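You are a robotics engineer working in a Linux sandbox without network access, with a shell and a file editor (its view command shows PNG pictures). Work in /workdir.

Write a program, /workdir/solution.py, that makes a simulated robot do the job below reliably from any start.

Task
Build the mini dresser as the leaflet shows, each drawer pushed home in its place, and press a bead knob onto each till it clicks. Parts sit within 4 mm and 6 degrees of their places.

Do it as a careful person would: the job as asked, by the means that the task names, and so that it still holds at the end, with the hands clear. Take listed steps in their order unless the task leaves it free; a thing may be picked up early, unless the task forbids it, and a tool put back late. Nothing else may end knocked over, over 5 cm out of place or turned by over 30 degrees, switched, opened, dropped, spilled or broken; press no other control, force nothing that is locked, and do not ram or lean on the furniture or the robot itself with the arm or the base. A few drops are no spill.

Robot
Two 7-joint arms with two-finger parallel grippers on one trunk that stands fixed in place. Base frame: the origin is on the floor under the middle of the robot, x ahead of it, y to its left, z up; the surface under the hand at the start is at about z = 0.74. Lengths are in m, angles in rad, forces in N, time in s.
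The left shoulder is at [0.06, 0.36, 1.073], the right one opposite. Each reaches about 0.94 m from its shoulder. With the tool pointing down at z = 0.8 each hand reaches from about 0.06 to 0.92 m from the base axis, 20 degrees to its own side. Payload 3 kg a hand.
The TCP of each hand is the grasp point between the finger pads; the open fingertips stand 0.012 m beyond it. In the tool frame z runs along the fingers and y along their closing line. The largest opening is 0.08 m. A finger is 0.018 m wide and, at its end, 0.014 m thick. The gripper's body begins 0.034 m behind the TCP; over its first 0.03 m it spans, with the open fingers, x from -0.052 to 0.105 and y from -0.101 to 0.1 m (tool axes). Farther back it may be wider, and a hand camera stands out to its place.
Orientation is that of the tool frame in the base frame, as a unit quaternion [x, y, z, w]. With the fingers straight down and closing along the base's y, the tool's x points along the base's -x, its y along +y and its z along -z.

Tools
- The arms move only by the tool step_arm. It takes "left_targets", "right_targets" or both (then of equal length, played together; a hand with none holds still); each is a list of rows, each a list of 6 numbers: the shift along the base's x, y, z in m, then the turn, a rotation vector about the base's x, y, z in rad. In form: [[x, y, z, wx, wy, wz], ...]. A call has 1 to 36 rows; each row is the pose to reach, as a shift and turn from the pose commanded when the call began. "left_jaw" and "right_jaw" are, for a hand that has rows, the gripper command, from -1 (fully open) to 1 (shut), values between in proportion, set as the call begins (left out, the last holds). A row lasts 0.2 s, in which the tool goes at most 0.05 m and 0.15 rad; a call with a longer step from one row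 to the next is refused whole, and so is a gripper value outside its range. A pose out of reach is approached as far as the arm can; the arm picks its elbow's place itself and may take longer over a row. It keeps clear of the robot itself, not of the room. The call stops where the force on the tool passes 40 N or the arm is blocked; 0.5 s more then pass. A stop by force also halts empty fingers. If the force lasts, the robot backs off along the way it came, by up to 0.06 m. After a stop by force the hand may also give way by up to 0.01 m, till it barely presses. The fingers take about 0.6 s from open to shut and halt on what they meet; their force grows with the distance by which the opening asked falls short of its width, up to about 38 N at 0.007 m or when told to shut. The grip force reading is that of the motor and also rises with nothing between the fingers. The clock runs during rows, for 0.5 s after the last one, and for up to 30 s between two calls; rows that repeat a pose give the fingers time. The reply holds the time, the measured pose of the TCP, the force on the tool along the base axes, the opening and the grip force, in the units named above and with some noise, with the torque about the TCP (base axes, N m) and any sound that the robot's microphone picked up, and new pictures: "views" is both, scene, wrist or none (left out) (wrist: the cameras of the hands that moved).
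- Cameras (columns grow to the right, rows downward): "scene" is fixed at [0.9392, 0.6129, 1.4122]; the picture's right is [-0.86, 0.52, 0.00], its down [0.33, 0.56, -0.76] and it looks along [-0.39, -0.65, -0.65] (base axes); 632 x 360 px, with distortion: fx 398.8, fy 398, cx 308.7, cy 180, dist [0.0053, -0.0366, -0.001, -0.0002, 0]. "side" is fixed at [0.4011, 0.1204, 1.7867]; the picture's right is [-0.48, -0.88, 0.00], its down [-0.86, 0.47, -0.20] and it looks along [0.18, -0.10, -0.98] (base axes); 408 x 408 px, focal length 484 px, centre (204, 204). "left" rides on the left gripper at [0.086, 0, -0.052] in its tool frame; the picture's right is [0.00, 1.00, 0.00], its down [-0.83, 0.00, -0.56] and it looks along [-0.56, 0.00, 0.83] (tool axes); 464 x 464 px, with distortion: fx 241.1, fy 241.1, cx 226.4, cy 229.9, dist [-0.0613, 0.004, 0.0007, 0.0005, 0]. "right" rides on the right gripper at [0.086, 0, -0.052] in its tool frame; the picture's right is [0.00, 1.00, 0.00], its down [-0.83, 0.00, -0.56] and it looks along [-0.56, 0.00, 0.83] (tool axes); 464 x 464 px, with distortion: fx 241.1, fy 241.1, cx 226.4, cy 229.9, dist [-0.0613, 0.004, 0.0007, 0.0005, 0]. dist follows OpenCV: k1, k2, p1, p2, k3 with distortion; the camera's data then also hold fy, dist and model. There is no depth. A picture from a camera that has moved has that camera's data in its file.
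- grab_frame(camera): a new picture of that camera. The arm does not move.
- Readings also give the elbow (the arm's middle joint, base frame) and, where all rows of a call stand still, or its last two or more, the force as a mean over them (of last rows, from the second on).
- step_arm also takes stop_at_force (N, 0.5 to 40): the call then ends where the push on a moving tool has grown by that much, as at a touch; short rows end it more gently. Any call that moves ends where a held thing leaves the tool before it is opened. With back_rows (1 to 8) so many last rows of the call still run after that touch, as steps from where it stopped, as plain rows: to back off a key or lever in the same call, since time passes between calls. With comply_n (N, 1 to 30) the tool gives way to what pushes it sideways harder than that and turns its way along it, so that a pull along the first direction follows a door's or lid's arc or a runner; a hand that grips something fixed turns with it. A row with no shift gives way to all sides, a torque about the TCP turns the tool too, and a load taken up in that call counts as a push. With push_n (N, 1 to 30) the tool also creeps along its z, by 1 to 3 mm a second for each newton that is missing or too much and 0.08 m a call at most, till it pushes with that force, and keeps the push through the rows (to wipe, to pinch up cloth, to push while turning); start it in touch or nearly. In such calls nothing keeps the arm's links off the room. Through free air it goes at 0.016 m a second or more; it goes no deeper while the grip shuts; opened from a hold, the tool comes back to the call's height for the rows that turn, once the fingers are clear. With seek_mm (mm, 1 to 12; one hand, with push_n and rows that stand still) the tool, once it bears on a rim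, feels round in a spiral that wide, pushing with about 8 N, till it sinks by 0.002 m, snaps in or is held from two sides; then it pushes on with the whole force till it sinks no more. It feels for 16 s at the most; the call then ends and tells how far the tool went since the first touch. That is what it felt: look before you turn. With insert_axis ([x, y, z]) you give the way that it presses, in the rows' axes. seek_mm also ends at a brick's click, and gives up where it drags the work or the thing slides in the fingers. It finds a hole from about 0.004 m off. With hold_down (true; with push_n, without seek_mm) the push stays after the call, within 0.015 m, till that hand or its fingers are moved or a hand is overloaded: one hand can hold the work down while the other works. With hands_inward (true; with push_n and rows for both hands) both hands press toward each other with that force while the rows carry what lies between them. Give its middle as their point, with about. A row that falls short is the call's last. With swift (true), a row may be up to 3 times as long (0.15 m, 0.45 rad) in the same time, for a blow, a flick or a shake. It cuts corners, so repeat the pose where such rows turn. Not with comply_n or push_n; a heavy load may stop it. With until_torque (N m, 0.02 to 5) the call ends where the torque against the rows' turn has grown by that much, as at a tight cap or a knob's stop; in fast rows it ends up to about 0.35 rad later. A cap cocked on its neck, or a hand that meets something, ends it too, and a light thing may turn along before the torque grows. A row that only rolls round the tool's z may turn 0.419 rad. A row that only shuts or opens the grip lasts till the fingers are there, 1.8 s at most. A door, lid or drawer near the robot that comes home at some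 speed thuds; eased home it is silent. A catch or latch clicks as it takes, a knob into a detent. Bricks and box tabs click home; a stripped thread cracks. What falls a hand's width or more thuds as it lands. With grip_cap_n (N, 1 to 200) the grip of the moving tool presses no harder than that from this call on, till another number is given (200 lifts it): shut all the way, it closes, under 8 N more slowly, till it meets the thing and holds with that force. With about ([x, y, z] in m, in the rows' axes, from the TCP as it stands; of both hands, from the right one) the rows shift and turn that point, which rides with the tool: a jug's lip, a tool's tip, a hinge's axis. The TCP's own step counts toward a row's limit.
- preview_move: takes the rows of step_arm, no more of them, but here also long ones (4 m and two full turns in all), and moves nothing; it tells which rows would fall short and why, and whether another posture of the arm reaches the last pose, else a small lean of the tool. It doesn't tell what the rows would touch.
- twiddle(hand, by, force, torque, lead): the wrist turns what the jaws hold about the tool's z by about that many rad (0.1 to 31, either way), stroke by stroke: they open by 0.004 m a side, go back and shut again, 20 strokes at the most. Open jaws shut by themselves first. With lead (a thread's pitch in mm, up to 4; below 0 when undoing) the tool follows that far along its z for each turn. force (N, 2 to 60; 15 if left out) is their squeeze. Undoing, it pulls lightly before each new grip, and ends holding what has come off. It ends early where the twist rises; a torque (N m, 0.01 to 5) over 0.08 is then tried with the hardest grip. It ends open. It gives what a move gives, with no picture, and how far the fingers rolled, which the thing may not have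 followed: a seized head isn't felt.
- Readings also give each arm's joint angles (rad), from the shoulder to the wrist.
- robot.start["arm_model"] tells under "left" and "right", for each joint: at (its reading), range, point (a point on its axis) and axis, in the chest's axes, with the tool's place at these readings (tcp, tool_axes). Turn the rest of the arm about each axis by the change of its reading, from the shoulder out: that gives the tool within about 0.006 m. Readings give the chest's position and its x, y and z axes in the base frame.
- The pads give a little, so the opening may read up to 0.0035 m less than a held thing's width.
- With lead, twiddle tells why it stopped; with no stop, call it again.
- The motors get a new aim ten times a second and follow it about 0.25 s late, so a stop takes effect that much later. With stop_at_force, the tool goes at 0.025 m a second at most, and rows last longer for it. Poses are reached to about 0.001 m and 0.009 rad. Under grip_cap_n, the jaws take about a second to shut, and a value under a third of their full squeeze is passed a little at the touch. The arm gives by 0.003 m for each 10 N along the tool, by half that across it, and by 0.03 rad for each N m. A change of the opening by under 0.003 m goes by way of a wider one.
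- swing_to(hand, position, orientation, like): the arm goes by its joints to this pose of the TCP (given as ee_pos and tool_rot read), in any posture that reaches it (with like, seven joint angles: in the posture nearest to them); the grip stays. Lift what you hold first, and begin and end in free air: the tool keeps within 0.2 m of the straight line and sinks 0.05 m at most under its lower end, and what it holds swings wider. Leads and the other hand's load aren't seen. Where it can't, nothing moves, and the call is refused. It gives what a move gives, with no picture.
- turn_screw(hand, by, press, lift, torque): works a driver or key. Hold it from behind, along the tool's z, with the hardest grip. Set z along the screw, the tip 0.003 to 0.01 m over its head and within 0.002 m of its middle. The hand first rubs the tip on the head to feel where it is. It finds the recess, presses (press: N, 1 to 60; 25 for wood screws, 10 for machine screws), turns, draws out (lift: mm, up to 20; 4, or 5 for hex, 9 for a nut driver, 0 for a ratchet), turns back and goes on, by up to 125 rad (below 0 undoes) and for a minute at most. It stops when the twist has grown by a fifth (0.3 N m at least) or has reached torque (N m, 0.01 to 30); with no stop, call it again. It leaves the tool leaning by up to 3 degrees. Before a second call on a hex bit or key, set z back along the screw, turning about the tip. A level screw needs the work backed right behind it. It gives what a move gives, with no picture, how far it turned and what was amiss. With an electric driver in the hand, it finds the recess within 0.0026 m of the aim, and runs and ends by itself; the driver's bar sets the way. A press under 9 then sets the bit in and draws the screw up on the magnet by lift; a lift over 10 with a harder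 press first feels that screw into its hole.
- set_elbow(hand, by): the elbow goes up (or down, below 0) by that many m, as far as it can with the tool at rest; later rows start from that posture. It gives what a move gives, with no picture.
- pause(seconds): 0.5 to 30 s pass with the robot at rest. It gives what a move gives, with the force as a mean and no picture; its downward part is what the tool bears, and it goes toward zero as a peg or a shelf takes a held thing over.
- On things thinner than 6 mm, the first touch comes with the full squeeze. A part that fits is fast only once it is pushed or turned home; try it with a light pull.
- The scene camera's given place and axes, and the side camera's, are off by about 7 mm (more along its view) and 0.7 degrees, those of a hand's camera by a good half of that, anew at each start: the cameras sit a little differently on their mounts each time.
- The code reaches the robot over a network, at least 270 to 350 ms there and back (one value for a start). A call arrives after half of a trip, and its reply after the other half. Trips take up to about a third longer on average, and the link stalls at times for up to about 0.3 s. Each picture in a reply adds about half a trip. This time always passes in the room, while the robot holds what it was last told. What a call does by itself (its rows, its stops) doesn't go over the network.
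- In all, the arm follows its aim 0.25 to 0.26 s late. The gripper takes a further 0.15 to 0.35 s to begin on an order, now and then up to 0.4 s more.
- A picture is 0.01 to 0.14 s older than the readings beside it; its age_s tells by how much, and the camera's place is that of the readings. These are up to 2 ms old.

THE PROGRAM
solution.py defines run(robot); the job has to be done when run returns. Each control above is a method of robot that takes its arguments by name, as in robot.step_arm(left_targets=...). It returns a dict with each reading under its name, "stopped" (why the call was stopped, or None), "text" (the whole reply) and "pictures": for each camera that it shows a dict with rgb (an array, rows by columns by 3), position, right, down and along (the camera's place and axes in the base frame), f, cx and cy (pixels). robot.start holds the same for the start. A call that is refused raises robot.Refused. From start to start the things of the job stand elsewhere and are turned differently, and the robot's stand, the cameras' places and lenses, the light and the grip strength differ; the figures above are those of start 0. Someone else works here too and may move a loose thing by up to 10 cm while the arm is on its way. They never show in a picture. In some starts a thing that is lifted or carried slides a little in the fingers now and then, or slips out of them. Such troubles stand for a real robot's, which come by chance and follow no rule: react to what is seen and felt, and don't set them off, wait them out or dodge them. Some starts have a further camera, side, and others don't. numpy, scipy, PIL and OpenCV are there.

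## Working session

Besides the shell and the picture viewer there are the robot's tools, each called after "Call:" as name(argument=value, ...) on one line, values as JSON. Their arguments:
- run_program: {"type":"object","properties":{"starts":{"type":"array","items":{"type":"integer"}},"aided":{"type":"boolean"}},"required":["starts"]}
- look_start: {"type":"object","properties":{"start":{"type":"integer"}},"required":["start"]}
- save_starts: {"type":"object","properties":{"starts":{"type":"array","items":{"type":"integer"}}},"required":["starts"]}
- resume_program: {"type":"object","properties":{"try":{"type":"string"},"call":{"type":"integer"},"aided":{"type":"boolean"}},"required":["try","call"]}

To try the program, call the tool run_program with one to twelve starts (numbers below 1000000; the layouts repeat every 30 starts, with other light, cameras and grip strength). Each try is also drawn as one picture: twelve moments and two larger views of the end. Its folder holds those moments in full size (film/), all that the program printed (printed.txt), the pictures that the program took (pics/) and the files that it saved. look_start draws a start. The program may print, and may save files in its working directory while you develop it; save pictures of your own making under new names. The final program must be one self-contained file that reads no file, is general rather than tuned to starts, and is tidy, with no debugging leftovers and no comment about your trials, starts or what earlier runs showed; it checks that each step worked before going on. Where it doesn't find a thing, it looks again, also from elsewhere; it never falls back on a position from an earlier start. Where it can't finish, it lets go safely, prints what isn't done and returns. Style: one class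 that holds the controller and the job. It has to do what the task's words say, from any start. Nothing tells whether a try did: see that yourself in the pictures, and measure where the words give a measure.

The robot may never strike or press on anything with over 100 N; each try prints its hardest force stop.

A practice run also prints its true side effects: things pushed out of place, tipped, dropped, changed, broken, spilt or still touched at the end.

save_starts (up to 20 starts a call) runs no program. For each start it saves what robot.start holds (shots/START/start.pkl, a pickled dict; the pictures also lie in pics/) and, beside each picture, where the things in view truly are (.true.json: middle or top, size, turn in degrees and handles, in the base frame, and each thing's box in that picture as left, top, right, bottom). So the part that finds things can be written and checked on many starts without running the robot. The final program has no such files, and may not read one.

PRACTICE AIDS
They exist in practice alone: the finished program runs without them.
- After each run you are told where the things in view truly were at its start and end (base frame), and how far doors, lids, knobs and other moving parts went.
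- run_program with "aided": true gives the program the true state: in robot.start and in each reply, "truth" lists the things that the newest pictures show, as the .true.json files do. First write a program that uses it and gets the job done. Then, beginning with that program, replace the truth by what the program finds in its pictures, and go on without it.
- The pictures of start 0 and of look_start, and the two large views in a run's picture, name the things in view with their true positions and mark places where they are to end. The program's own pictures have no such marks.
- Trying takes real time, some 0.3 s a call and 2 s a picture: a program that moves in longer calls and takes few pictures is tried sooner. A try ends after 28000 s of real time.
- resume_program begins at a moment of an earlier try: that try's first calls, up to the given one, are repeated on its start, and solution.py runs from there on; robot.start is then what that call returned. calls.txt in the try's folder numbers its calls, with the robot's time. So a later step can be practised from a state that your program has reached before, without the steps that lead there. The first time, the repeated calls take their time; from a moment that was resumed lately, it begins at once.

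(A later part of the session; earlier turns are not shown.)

```bash
cd /workdir; cat w/cal.py; cat w/ik.py; cat w/mont.py; ls runs/004_start0 runs/004_start0/pics | head -80
```

```text
from geo import *
vs=load('../runs/004_start0'); cal=[v for v in vs if v.tag=='cal']
print(vs[0].reply.keys(), repr(vs[0].reply['text'][:300]))
O=np.array([0.685,-0.005,0.766])
c=np.array([[-.053,-.076],[.053,-.076],[.053,.076],[-.053,.076]])
P=[];T=[]
for i in range(4):
    a,b=c[i],c[(i+1)%4]
    for t in np.linspace(.05,.95,25): P.append([*(a+t*(b-a)),0]); T.append([*(b-a)/np.linalg.norm(b-a),0])
P=np.array(P);T=np.array(T)
cor={}
for h in('right','left'):
    vv=[v for v in cal if v.name==h]; x=np.zeros(9)
    W=lambda x:O+[x[6],x[7],0]+P@RV([0,0,x[8]]).T
    for rng in(9,6,3,2,1.5):
        for v in vv: v.cor=x[:6]
        E=[edge(v,W(x),T,rng) for v in vv]
        f=lambda x:np.concatenate([((v.proj(W(x),x[:6])-e[0])*e[1]).sum(1)[e[2]] for v,e in zip(vv,E)])
        x=least_squares(f,x,loss='cauchy',f_scale=max(.3,rng/4),x_scale=1e-3).x; r=f(x)
        print(h,(x[[0,1,2,6,7]]*1e3).round(2),np.degrees(x[[3,4,5,8]]).round(3),np.median(abs(r)).round(3),len(r))
    for v,e in zip(vv,E):
        r=((v.proj(W(x),x[:6])-e[0])*e[1]).sum(1); print('  ',[round(float(np.median(r[i*25:i*25+25])),2) for i in range(4)])
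    cor[h]=x[:6]
pickle.dump(cor,open('cor0.pkl','wb'))
for v in vs: v.cor=cor[v.name]
ra,rb=(-.09,.09),(-.065,.065)
save('a.png',np.vstack([np.hstack([grid(cal[i].ortho(O,[0,-1,0],[-1,0,0],ra,rb),ra,rb,2e-4) for i in k]) for k in((1,4),(6,7))]))
import numpy as np,pickle
from scipy.spatial.transform import Rotation as Rot
from head import ori,RV
D=pickle.load(open('../shots/0/start.pkl','rb')); AM=D['arm_model']; CH=np.array(D['chest position'])
def fk(h,q):
    m=AM[h]; R=np.eye(3); t=np.zeros(3); pts=[];ax=[]
    for i in range(7):
        p=R@m['point'][i]+t; a=R@m['axis'][i]; pts.append(p+CH); ax.append(a)
        Q=RV(a/np.linalg.norm(a)*(q[i]-m['at'][i])); R=Q@R; t=Q@(t-p)+p
    return R@m['tcp']+t+CH,R@np.array(m['tool_axes']).T,np.array(pts),np.array(ax)
def ik(h,p,R,q=None,n=25):
    m=AM[h]; q=np.array(m['at']) if q is None else q.copy(); lo,hi=np.array(m['range']).T
    p0,R0,_,_=fk(h,q); w=Rot.from_matrix(R@R0.T).as_rotvec()
    for k in range(n+15):
        f=min(1,(k+1)/n); tp=p0+(p-p0)*f; tR=RV(w*f)@R0
        for it in range(2):
            x,X,pts,ax=fk(h,q); J=np.r_[np.cross(ax,x-pts).T,ax.T*.3]
            e=np.r_[tp-x,Rot.from_matrix(tR@X.T).as_rotvec()*.3]
            Ji=J.T@np.linalg.inv(J@J.T+1e-4*np.eye(6))
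            g=-0.05*(q-np.array([0,0,0,q[3],0,q[5],q[6]]))*np.array([0,0,1,0,0,0,0])+0.02*(1/np.maximum(q-lo,.05)**2-1/np.maximum(hi-q,.05)**2)*.1
            q=np.clip(q+Ji@e+(np.eye(7)-Ji@J)@np.clip(g,-.05,.05),lo,hi)
    x,X,pts,ax=fk(h,q)
    return q,np.linalg.norm(x-p),pts,np.minimum(q-lo,hi-q)
if __name__=='__main__':
  for name,h,off,yaw,tilt,roll in[('wide ins','left',(.0415,.03,.86),90,0,-20),('wide ins','left',(.0415,.03,.86),-90,0,-20),('wide high','left',(.0415,.03,.97),90,0,-20),('wide pick','left',(-.065,.22,.85),90,0,-20),('wide pick','left',(-.065,.22,.85),-90,0,-15),
     ('upr ins','left',(-.015,-.06,.86),0,20,0),('upr high','left',(-.015,-.06,.99),0,20,0),('upr pick','left',(.015,.237,.85),0,20,0),
     ('shelf pick','left',(-.145,.335,.765),-179,40,0),('shelf ins','left',(-.055,-.03,.82),-179,40,0),('shelf pre','left',(-.14,.03,.82),-179,40,0),
     ('drawer pick','right',(-.14,-.245,.78),179,36,0),('drawer ins','right',(-.06,.03,.8),179,36,0),('bead pick','right',(-.155,-.335,.764),179,50,0),('bead ins','right',(-.055,.03,.79),179,50,0),('bead ins','right',(-.1,-.03,.79),179,50,0)]:
    print(name,h,yaw,tilt,roll)
    for O in[(.535,-.055),(.535,.095),(.735,-.055),(.735,.095)]:
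        p=np.array(off)+[*O,0]
        q,_,_,_=ik(h,p+[-.05,0,.05],ori(yaw/2))
        q,_,_,_=ik(h,p+[-.05,0,.05],ori(yaw),q)
        q,e,pts,mg=ik(h,p,ori(yaw,tilt,roll),q)
        print('   ',O,'err %.4f'%e,q.round(2),'margin %.2f j%d'%(mg.min(),mg.argmin()+1),'wrist',pts[4].round(3))
import sys,cv2,numpy as np,glob,os
# mont.py out scale cols rot files...
out,s,cols,rot=sys.argv[1],float(sys.argv[2]),int(sys.argv[3]),int(sys.argv[4])
ims=[]
for f in sys.argv[5:]:
    im=cv2.imread(f)
    if rot: im=im[::-1,::-1].copy()
    if ims: im=cv2.resize(im,ims[0].shape[1::-1],interpolation=cv2.INTER_CUBIC)
    else: im=cv2.resize(im,None,fx=s,fy=s,interpolation=cv2.INTER_CUBIC if s>1 else cv2.INTER_AREA)
    cv2.putText(im,os.path.basename(f)[:-4],(4,14),0,0.5,(0,0,255),1); ims.append(im)
while len(ims)%cols: ims.append(np.zeros_like(ims[0]))
cv2.imwrite(out,np.vstack([np.hstack(ims[i:i+cols]) for i in range(0,len(ims),cols)]))
runs/004_start0:
calls.txt
film
film.png
log.pkl
pics
printed.txt
solution.py

runs/004_start0/pics:
000_left.json
000_left.png
000_right.json
000_right.png
000_scene.json
000_scene.png
000_side.json
000_side.png
005_right.json
005_right.png
007_right.json
007_right.png
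010_right.json
010_right.png
013_right.json
013_right.png
015_right.json
015_right.png
018_right.json
018_right.png
020_right.json
020_right.png
022_right.json
022_right.png
029_left.json
029_left.png
033_left.json
033_left.png
037_left.json
037_left.png
041_left.json
041_left.png
045_left.json
045_left.png
048_left.json
048_left.png
054_right.json
054_right.png
056_right.json
056_right.png
059_right.json
059_right.png
061_right.json
061_right.png
064_right.json
064_right.png
066_right.json
066_right.png
070_right.json
070_right.png
074_right.json
074_right.png
080_left.json
080_left.png
083_left.json
083_left.png
087_right.json
087_right.png
089_right.json
089_right.png
094_right.json
094_right.png
104_left.json
104_left.png
107_left.json
107_left.png
113_right.json
113_right.png
116_right.json
116_right.png
```

View /workdir/start0/pics/000_scene.png

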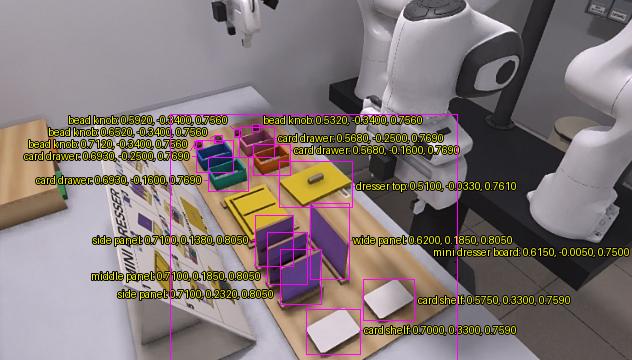

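```bash
cd /workdir; python w/mont.py w/a.png 1.0 4 1 runs/004_start0/pics/0{05,07,10,13,15,18,20,22,29,33,37,41}_*.png; python w/mont.py w/b.png 1.0 4 1 runs/004_start0/pics/{045,048,054,056,070,074,080,083,087,089,094,104}_*.png; python w/mont.py w/c.png 1.0 3 0 runs/004_start0/pics/{107,113,116}_*.png; cat runs/004_start0/solution.py | tail -70; cat shots/0/pics/000_side.true.json | head -c 5000
```

```text
        s.log.append((tag,cam,r,dict(s.last)))
        return r
    def save(s,name='log.pkl'): pickle.dump(s.log,open(name,'wb'))
    def aim(s,h,target,dist,R,**kw):
        along=R@np.array([-.562,0,.827]); cam=np.array(target)-dist*along
        return s.move(h,cam-R@np.array([.086,0,-.052]),R,**kw)
def run(robot):
    x=X(robot)
    O=np.array([0.685,-0.005,0]); P=O+[0,0,0.766]
    x.move('left',[0.45,0.45,1.05])
    x.move('right',[0.62,-0.05,1.0])
    for yaw,tilt,d in[(0,0,0.2),(0,-25,0.16),(0,15,0.2),(60,0,0.2),(90,0,0.17),(150,20,0.2),(180,35,0.2),(180,50,0.17)]:
        x.aim('right',P,d,ori(yaw,tilt),hold=1); x.snap('right','cal')
    x.move('right',[0.6,-0.1,1.0])
    x.move('right',[0.5,-0.3,1.05],ori(90,0))
    x.move('left',[0.62,0.05,1.0])
    for yaw,tilt,d in[(0,0,0.2),(0,-25,0.16),(0,15,0.2),(-60,0,0.24),(60,0,0.2),(90,0,0.17)]:
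        x.aim('left',P,d,ori(yaw,tilt),hold=1); x.snap('left','cal')
        x.move('left',[0.62,0.05,0.95])
    H=np.array([0.52,0.15,1.02])
    x.move('left',H,ori(0,0))
    x.aim('right',H+[-0.03,0,0.04],0.3,ori(90,0,50),hold=1); x.snap('right','hand')
    x.move('left',H,ori(90,0),hold=1); x.snap('right','hand')
    x.move('left',H,ori(45,0),hold=1); x.snap('right','hand')
    x.move('left',H,ori(-45,0),hold=1); x.snap('right','hand')
    x.move('left',H,ori(-90,0),hold=1); x.snap('right','hand')
    x.move('left',H,ori(0,0,-70),hold=1); x.snap('right','hand')
    x.move('left',H,ori(0,0),hold=1)
    x.aim('right',H+[-0.03,0,0.02],0.23,ori(90,0,50),hold=1); x.snap('right','hand')
    x.move('left',H,ori(-90,0),hold=1,jaw=0.5)
    x.aim('right',H+[0,0,0.0],0.17,ori(90,0,50),hold=1); x.snap('right','hand')
    x.move('right',[0.5,-0.2,1.05])
    # middle panel
    x.move('left',O+[0.025,0.19,0.93],ori(0,0),jaw=0.3)
    x.move('left',O+[0.025,0.19,0.848],hold=1)
    x.move('left',jaw=1,hold=4); x.snap('left','held')
    x.move('left',O+[0.025,0.19,1.02]); x.snap('left','held')
    x.move('left',H,ori(90,0))
    x.aim('right',H+[0,0,-0.045],0.17,ori(90,0,50),hold=1); x.snap('right','panel')
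    x.move('left',H,ori(45,0),hold=1); x.snap('right','panel')
    x.move('right',[0.52,-0.1,1.0])
    x.move('left',H,ori(0,0),hold=1)
    x.aim('right',H+[0,0,-0.045],0.2,ori(90,0,50),hold=1); x.snap('right','panel')
    x.move('right',[0.5,-0.2,1.05])
    x.move('left',O+[0.025,0.19,1.02],ori(0,0))
    x.move('left',O+[0.025,0.19,0.865],hold=1)
    x.move('left',O+[0.025,0.19,0.846],stop_at_force=6)
    x.move('left',jaw=0.3,hold=3)
    x.move('left',O+[0.025,0.19,0.98])
    # top
    x.move('left',[0.51,-0.033,0.9],ori(4,0),jaw=0)
    x.snap('left','top')
    x.move('left',[0.51,-0.033,0.774],hold=1)
    x.move('left',jaw=1,hold=4); x.snap('left','held')
    x.move('left',[0.51,-0.033,0.95])
    x.move('left',H,ori(0,0))
    x.move('left',H,ori(0,0,-75),hold=1)
    x.aim('right',H,0.19,ori(90,0,50),hold=1); x.snap('right','top')
    x.move('left',H,ori(0,0,-45),hold=1); x.snap('right','top')
    x.move('left',H,ori(0,0,-10),hold=1); x.snap('right','top')
    x.move('right',[0.5,-0.25,1.05])
    x.move('left',[0.51,-0.033,0.95],ori(4,0))
    x.move('left',[0.51,-0.033,0.776]); x.move('left',jaw=-1,hold=3)
    x.move('left',[0.51,-0.033,0.95]);x.move('left',[0.45,0.45,1.05])
    # bead from behind
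    x.move('right',[0.7,-0.34,0.95],ori(180,0))
    x.aim('right',[0.712,-0.34,0.756],0.115,ori(180,-25),hold=1); x.snap('right','bead')
    x.move('right',[0.7,-0.34,0.9],ori(180,0))
    x.aim('right',[0.693,-0.25,0.77],0.16,ori(180,-10),hold=1); x.snap('right','drawer')
    x.save()
{"time_s": 0.0, "things": [{"name": "side panel", "centre": [0.71, 0.232, 0.805], "size": [0.08, 0.011, 0.114], "yaw": 0.0, "tilt": 0, "foot_top_z": [0.748, 0.861], "box": [69, 173, 100, 218]}, {"name": "middle panel", "centre": [0.71, 0.185, 0.805], "size": [0.08, 0.017, 0.114], "yaw": 0.0, "tilt": 0, "foot_top_z": [0.748, 0.861], "box": [92, 162, 120, 207]}, {"name": "side panel", "centre": [0.71, 0.138, 0.805], "size": [0.08, 0.011, 0.114], "yaw": -180.0, "tilt": 0, "foot_top_z": [0.748, 0.861], "box": [114, 150, 141, 197]}, {"name": "wide panel", "centre": [0.62, 0.185, 0.805], "size": [0.127, 0.005, 0.114], "yaw": -90.0, "tilt": 0, "foot_top_z": [0.748, 0.861], "box": [115, 203, 156, 230]}, {"name": "card shelf", "centre": [0.7, 0.33, 0.759], "size": [0.054, 0.083, 0.005], "yaw": -90.0, "tilt": 0, "foot_top_z": [0.757, 0.762], "box": [36, 204, 70, 231]}, {"name": "card shelf", "centre": [0.575, 0.33, 0.759], "size": [0.054, 0.083, 0.005], "yaw": -90.0, "tilt": 0, "foot_top_z": [0.757, 0.762]}, {"name": "dresser top", "centre": [0.51, -0.033, 0.761], "size": [0.152, 0.106, 0.027], "yaw": -176.0, "tilt": 0, "foot_top_z": [0.748, 0.775], "box": [203, 182, 282, 266]}, {"name": "card drawer", "centre": [0.568, -0.25, 0.769], "size": [0.054, 0.042, 0.091], "yaw": -90.0, "tilt": 90, "foot_top_z": [0.748, 0.79], "box": [294, 129, 337, 176]}, {"name": "card drawer", "centre": [0.693, -0.16, 0.769], "size": [0.054, 0.042, 0.091], "yaw": -90.0, "tilt": 90, "foot_top_z": [0.748, 0.79], "box": [232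, 101, 272, 147]}, {"name": "card drawer", "centre": [0.568, -0.16, 0.769], "size": [0.054, 0.042, 0.091], "yaw": -90.0, "tilt": 90, "foot_top_z": [0.748, 0.79], "box": [259, 148, 301, 195]}, {"name": "card drawer", "centre": [0.693, -0.25, 0.769], "size": [0.054, 0.042, 0.091], "yaw": -90.0, "tilt": 90, "foot_top_z": [0.748, 0.79], "box": [266, 83, 307, 129]}, {"name": "bead knob", "centre": [0.712, -0.34, 0.756], "size": [0.017, 0.017, 0.017], "yaw": -90.0, "tilt": 90, "foot_top_z": [0.748, 0.765], "box": [310, 80, 320, 89]}, {"name": "bead knob", "centre": [0.652, -0.34, 0.756], "size": [0.017, 0.017, 0.017], "yaw": -90.0, "tilt": 90, "foot_top_z": [0.748, 0.765], "box": [324, 101, 334, 111]}, {"name": "bead knob", "centre": [0.592, -0.34, 0.756], "size": [0.017, 0.017, 0.017], "yaw": -90.0, "tilt": 90, "foot_top_z": [0.748, 0.765], "box": [337, 123, 348, 133]}, {"name": "bead knob", "centre": [0.532, -0.34, 0.756], "size": [0.017, 0.017, 0.017], "yaw": -90.0, "tilt": 90, "foot_top_z": [0.748, 0.765], "box": [351, 145, 362, 155]}, {"name": "mini dresser board", "centre": [0.615, -0.005, 0.75], "size": [0.8, 0.32, 0.02], "yaw": -90.0, "tilt": 0, "foot_top_z": [0.74, 0.76], "box": [14, 53, 398, 299]}]}
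```

View /workdir/w/a.png

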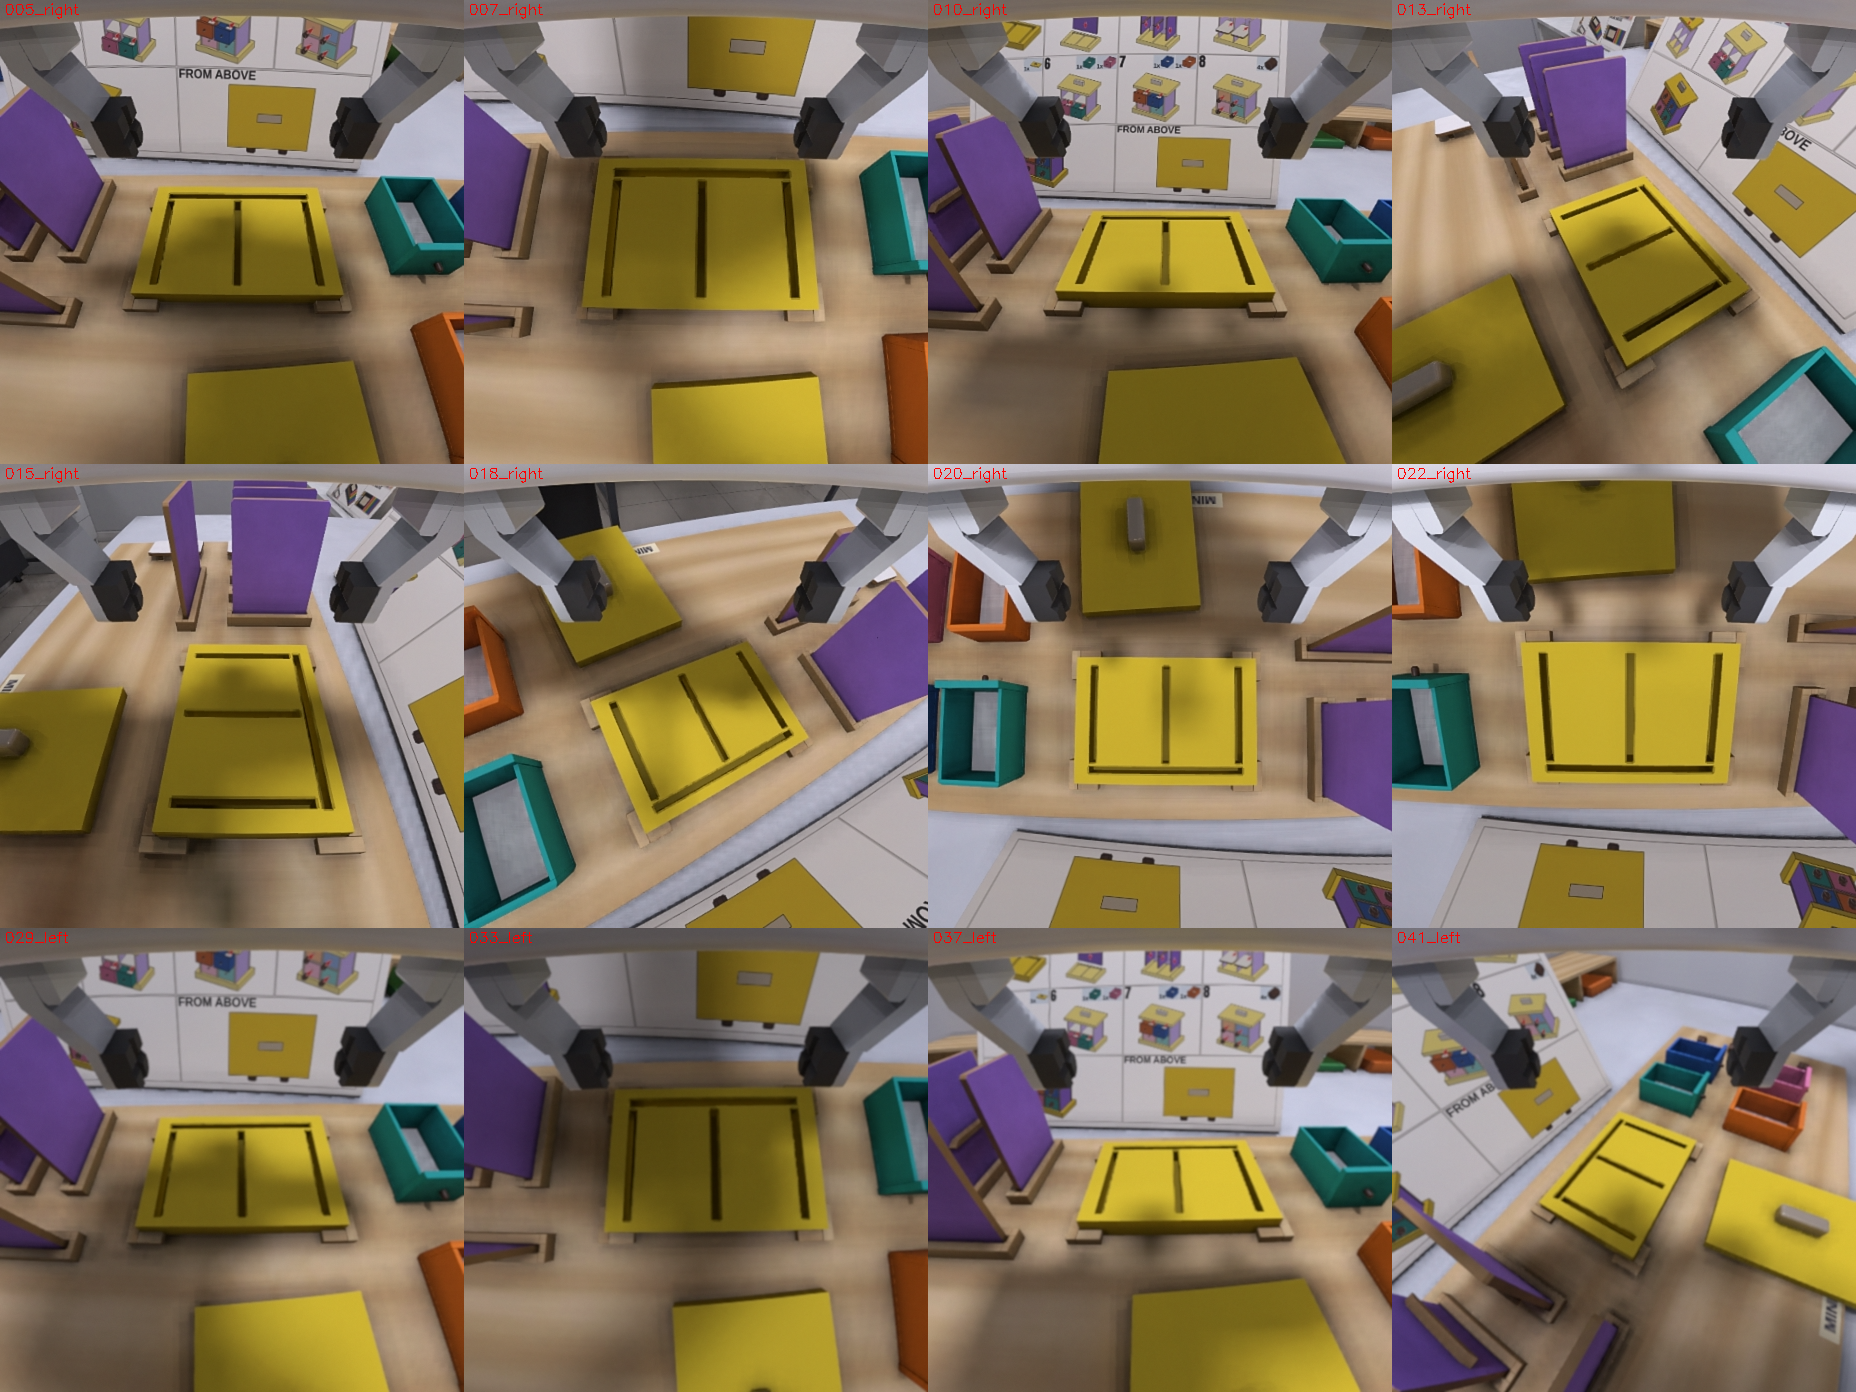

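View /workdir/w/b.png

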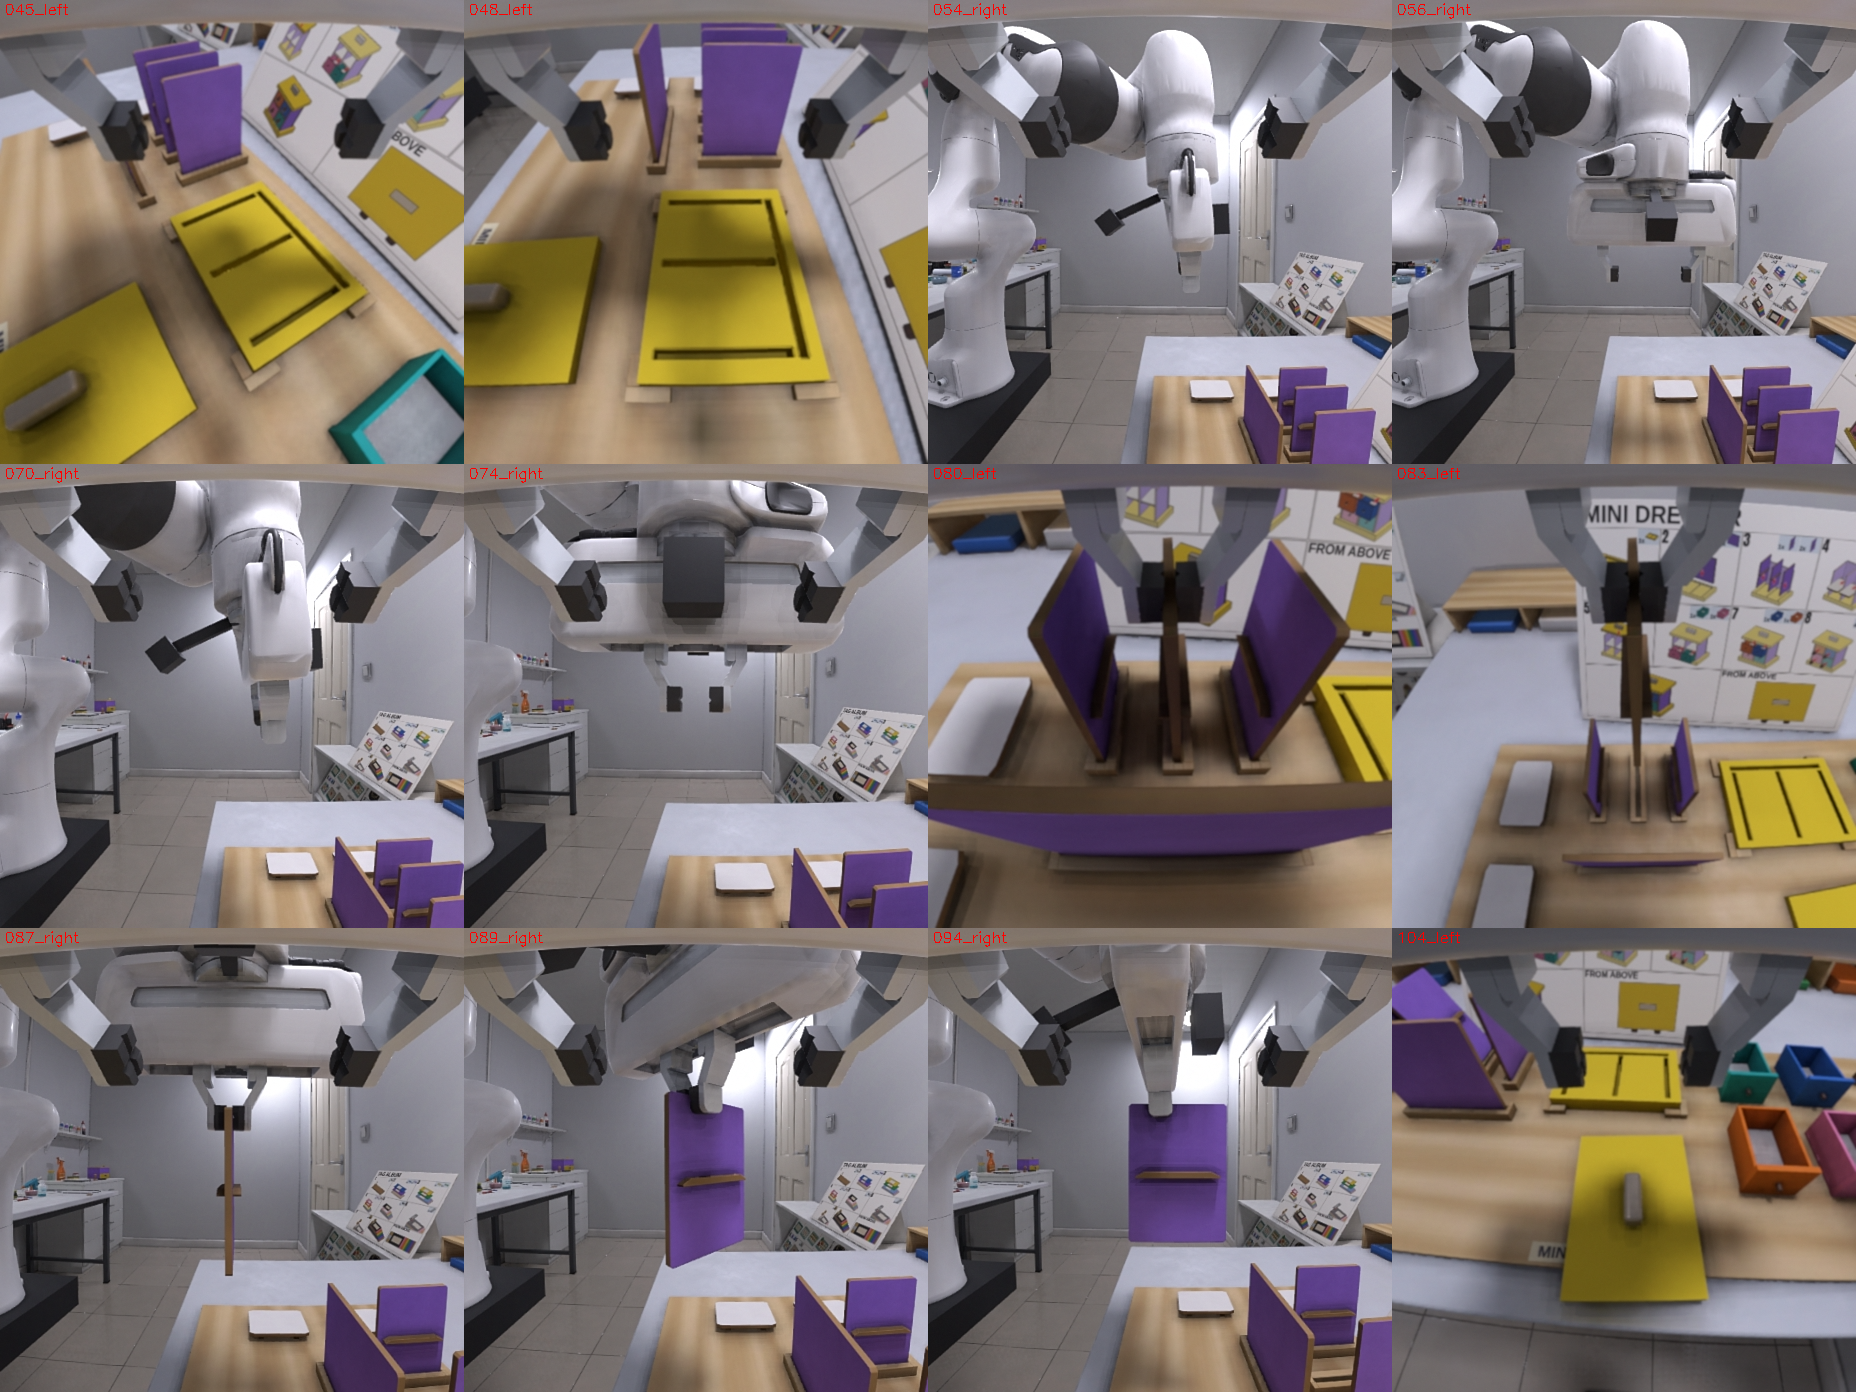

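```bash
cd /workdir; cat > w/head.py <<'EOF'
import numpy as np, pickle
from scipy.spatial.transform import Rotation as Rot
def RV(v): return Rot.from_rotvec(v).as_matrix()
DOWN=np.diag([-1.,1,-1])
def ori(yaw=0,tilt=0,roll=0):
    """tool down, turned by yaw about z, then tipped forward (+x) by tilt; degrees"""
    return RV([np.radians(roll),0,0])@RV([0,-np.radians(tilt),0])@RV([0,0,np.radians(yaw)])@DOWN
class X:
    def __init__(s,robot):
        s.r=robot; s.last=robot.start; s.cmd={}; s.log=[]
        for h in('left','right'): s.sync(h)
    def pose(s,h): return np.array(s.last[h+'_ee_pos']),Rot.from_quat(s.last[h+'_tool_rot']).as_matrix()
    def sync(s,h): s.cmd[h]=s.pose(h)
    def move(s,h,p=None,R=None,step=0.04,turn=0.13,jaw=None,hold=0,**kw):
        p0,R0=s.pose(h)
        p=p0 if p is None else np.array(p,float); R=R0 if R is None else R
        w=Rot.from_matrix(R@R0.T).as_rotvec(); d=p-p0
        n=max(1,int(np.ceil(max(np.linalg.norm(d)/step,np.linalg.norm(w)/turn))))
        if n+hold>36:
            s.move(h,p0+d/2,RV(w/2)@R0,step,turn,jaw)
            return s.move(h,p,R,step,turn,None,hold,**kw)
        rows=[list(np.r_[d,w]*min(1,(i+1)/n)) for i in range(n+hold)]
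        a={h+'_targets':[[float(x) for x in r] for r in rows]}
        if jaw is not None: a[h+'_jaw']=float(jaw)
        s.last=s.r.step_arm(**a,**kw)
        s.cmd[h]=(p,R)
        s.say(h,p,R)
        return s.last
    def say(s,h,p,R):
        q,Q=s.pose(h)
        print(h[0],q.round(4),'err',((q-p)*1e3).round(1),np.degrees(Rot.from_matrix(Q@R.T).as_rotvec()).round(2),'F',s.last[h+'_wrist_force'],'T',s.last[h+'_ft_torque'],'w',s.last[h+'_gripper_width'],'t',s.last['time_s'],np.round(s.last[h+'_joint angles'],2),s.extra())
    def fine(s,h,p,R,n=3,tp=0.0003,tr=0.003,**kw):
        s.move(h,p,R,hold=1,**kw)
        for i in range(n):
            q,Q=s.pose(h)
            if np.linalg.norm(q-p)<tp and Rot.from_matrix(Q@R.T).magnitude()<tr: break
            s.move(h,p,R,hold=1)
    def rel(s,h,d,**kw):
        p,R=s.pose(h); return s.move(h,p+d,R,**kw)
    def swing(s,h,p,R,like=None):
        a={} if like is None else {'like':[float(v) for v in like]}
        s.last=s.r.swing_to(hand=h,position=[float(v) for v in p],orientation=[float(v) for v in Rot.from_matrix(R).as_quat()],**a)
        s.say(h,np.array(p),R)
    def extra(s):
        return ' | '.join(l for l in s.last['text'].split('\n') if not l.startswith(('left_','right_','chest','time_s','left joints','right joints')))
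    def snap(s,cam,tag=''):
        r=s.r.grab_frame(camera=cam)
        s.log.append((tag,cam,r,dict(s.last)))
        return r
    def save(s,name='log.pkl'): pickle.dump(s.log,open(name,'wb'))
    def aim(s,h,target,dist,R,**kw):
        along=R@np.array([-.562,0,.827]); cam=np.array(target)-dist*along
        return s.move(h,cam-R@np.array([.086,0,-.052]),R,**kw)
Z=np.array([0,0,1.]); EX=np.array([1.,0,0]); EY=np.array([0,1.,0])
EOF
cat w/head.py > solution.py; cat >> solution.py <<'EOF'
def run(robot):
    x=X(robot)
    try: go(x)
    finally: x.save()
def panel(x,src,dst,R):
    L='left'
    x.move(L,np.r_[src[:2],0.93],R,jaw=0.35)
    x.fine(L,src+0.035*Z,R)
    x.fine(L,src,R)
    x.move(L,jaw=1,hold=4)
    x.rel(L,0.02*Z,step=0.01)
    x.move(L,src+0.14*Z,R); x.snap(L,'held')
    x.move(L,np.r_[dst[:2],src[2]+0.14],R)
    x.fine(L,np.r_[dst[:2],src[2]+0.022],R); x.snap('right','pre')
    x.rel(L,-0.025*Z,step=0.002,stop_at_force=6)
    x.move(L,hold=3)
    x.rel(L,-0.01*Z,step=0.001,stop_at_force=15)
    x.move(L,hold=3)
    x.move(L,jaw=0.35,hold=3); x.snap('right','post')
    x.rel(L,0.07*Z)
def go(x):
    O=np.array([0.685,-0.005,0]); L='left'
    x.move('right',[0.5,-0.25,1.0],ori(45,0))
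    x.aim('right',O+[0,0,0.80],0.26,ori(45,10))
    x.move(L,O+[-0.065,0.22,1.0],ori(45))
    panel(x,O+[-0.065,0.22,0.844],O+[0.0415,0.03,0],ori(90,0,-20))
    x.move(L,O+[0.0,0.1,1.0],ori(45))
    R=ori(0,20)
    for ys,yd in((0.143,-0.0605),(0.19,0),(0.237,0.0605)):
        panel(x,O+[0.015,ys,0.844],O+[-0.015,yd,0],R)
    x.move(L,O+[-0.1,0.25,1.0],ori(0))
    x.move('right',O+[-0.15,-0.1,0.98],ori(0,0))
    x.aim('right',O+[-0.04,0,0.82],0.18,ori(0,20)); x.snap('right','front')
    x.aim('right',O+[-0.04,0,0.82],0.2,ori(30,20)); x.snap('right','front')
    x.aim('right',O+[0,0,0.86],0.2,ori(0,-20)); x.snap('right','front')
EOF
```

```text
(no output)
```

Call:
run_program(starts=[0], aided=true)

```text
start 0: the program ran to its end; ended at 178 s after 115 calls; force stops 2, the hardest at 40 N; side effects: none; picture: runs/006_start0/film.png
truly, at the start (base frame, m): side panel middle [0.71, 0.232, 0.805], turned 0.0 degrees; middle panel middle [0.71, 0.185, 0.805], turned 0.0 degrees; side panel middle [0.71, 0.138, 0.805], turned -180.0 degrees; wide panel middle [0.62, 0.185, 0.805], turned -90.0 degrees; card shelf middle [0.7, 0.33, 0.759], turned -90.0 degrees; card shelf middle [0.575, 0.33, 0.759], turned -90.0 degrees; dresser top middle [0.51, -0.033, 0.761], turned -176.0 degrees; card drawer middle [0.568, -0.25, 0.769], turned -90.0 degrees; card drawer middle [0.693, -0.16, 0.769], turned -90.0 degrees; card drawer middle [0.568, -0.16, 0.769], turned -90.0 degrees; card drawer middle [0.693, -0.25, 0.769], turned -90.0 degrees; bead knob middle [0.712, -0.34, 0.756], turned -90.0 degrees; bead knob middle [0.652, -0.34, 0.756], turned -90.0 degrees; bead knob middle [0.592, -0.34, 0.756], turned -90.0 degrees; bead knob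 middle [0.532, -0.34, 0.756], turned -90.0 degrees; mini dresser board middle [0.615, -0.005, 0.75], turned -90.0 degrees
truly, at the end (base frame, m): side panel middle [0.68, 0.053, 0.809], turned 0.0 degrees; middle panel middle [0.52, 0.039, 0.805], turned -179.0 degrees; side panel middle [0.533, 0.102, 0.753], turned 3.0 degrees; wide panel middle [0.726, -0.004, 0.809], turned -90.0 degrees; card shelf middle [0.7, 0.33, 0.759], turned -90.0 degrees; card shelf middle [0.575, 0.33, 0.759], turned -90.0 degrees; dresser top middle [0.51, -0.033, 0.761], turned -176.0 degrees; card drawer middle [0.568, -0.25, 0.769], turned -90.0 degrees; card drawer middle [0.693, -0.16, 0.769], turned -90.0 degrees; card drawer middle [0.568, -0.16, 0.769], turned -90.0 degrees; card drawer middle [0.693, -0.25, 0.769], turned -90.0 degrees; bead knob middle [0.712, -0.34, 0.756], turned -90.0 degrees; bead knob middle [0.652, -0.34, 0.756], turned -90.0 degrees; bead knob middle [0.592, -0.34, 0.756], turned -90.0 degrees; bead knob middle [0.532, -0.34, 0.756], turned -90.0 degrees; grooved plinth middle [0.685, -0.005, 0.757], turned -90.0 degrees
, 0.04] w 0.0044 t 153.6 [-0.06  0.68  0.56  1.86 -0.99  0.55  1.17] stops so far: 1, the hardest at 40 N | stopped in row 6 (left hand): the force on the tool changed by as much as was asked; the commanded pose now lies on the row's line, as far along as the tool got
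l [0.6703 0.0557 0.8611] err [ 0.   0.1 -0.1] [0.11 0.   0.02] F [0.6, -0.3, 0.1] T [0.0, -0.03, 0.0] w 0.0044 t 155.2 [-0.06  0.68  0.56  1.86 -0.99  0.55  1.17] stops so far: 1, the hardest at 40 N
l [0.67   0.056  0.8511] err [-0.3  0.3  0. ] [-0.09 -0.   -0.13] F [0.6, 1.0, 0.4] T [-0.01, -0.01, -0.05] w 0.0044 t 158.3 [-0.04  0.7   0.54  1.85 -1.    0.54  1.18] stops so far: 1, the hardest at 40 N
l [0.67   0.056  0.8512] err [0.  0.  0.1] [-0.02  0.    0.11] F [-0.9, 0.0, -1.1] T [0.02, 0.03, 0.06] w 0.0044 t 159.9 [-0.05  0.7   0.54  1.85 -1.    0.54  1.18] stops so far: 1, the hardest at 40 N
l [0.6703 0.056  0.8501] err [ 0.3  0.  -1.1] [0. 0. 0.] F [-0.5, 1.3, 0.2] T [-0.03, 0.0, -0.01] w 0.0257 t 162.1 [-0.04  0.7   0.54  1.85 -1.    0.54  1.18] stops so far: 1, the hardest at 40 N
l [0.6702 0.0658 0.9026] err [ -0.1   9.8 -17.5] [ 4.85 -0.49  0.86] F [0.9, 1.1, -1.6] T [-0.11, 0.04, -0.03] w 0.0257 t 164.2 [-0.05  0.58  0.57  1.87 -0.93  0.66  1.12] stops so far: 2, the hardest at 40 N | stopped in row 2 (right hand): the force on the tool passed its limit at 40 N (the readings are from after the stop) (hand on the other arm); the commanded pose is now the measured one
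l [0.5862 0.2439 0.9981] err [ 1.2 -1.1 -1.9] [-1.26  0.23  0.34] F [0.6, 1.1, -0.2] T [-0.02, 0.03, 0.0] w 0.0257 t 166.3 [-0.73  0.1   0.95  2.2  -0.08  0.89  0.27] stops so far: 2, the hardest at 40 N
r [ 0.5344 -0.1049  0.9801] err [-0.6  0.1  0.1] [-0.23  0.    0.23] F [0.4, 0.3, 0.0] T [0.02, 0.01, -0.02] w 0.0799 t 169.3 [ 0.36  0.09  0.14  2.21 -0.02  0.85  0.5 ] stops so far: 2, the hardest at 40 N
r [ 0.5982 -0.0035  0.907 ] err [0.6 1.5 1.2] [-0.07  0.55 -0.25] F [-0.2, 0.3, -0.3] T [0.04, -0.03, 0.0] w 0.0799 t 171.0 [ 0.57  0.41  0.02  2.04 -0.47  0.45  1.  ] stops so far: 2, the hardest at 40 N
r [ 0.5849 -0.0195  0.9172] err [ 0.2 -1.3 -1.5] [ 0.42 -0.02  0.32] F [0.5, -0.1, 0.9] T [0.02, 0.0, 0.03] w 0.0799 t 173.4 [ 0.47  0.34  0.11  2.12 -0.54  0.43  0.5 ] stops so far: 2, the hardest at 40 N
r [ 0.6987 -0.0038  0.9745] err [-0.3  1.2 -1.1] [ 0.02 -0.42  0.11] F [0.3, -0.4, 0.2] T [0.02, -0.02, -0.02] w 0.0799 t 177.4 [ 0.41  1.17  0.2   0.44 -0.02  1.85  0.52] stops so far: 2, the hardest at 40 N
```

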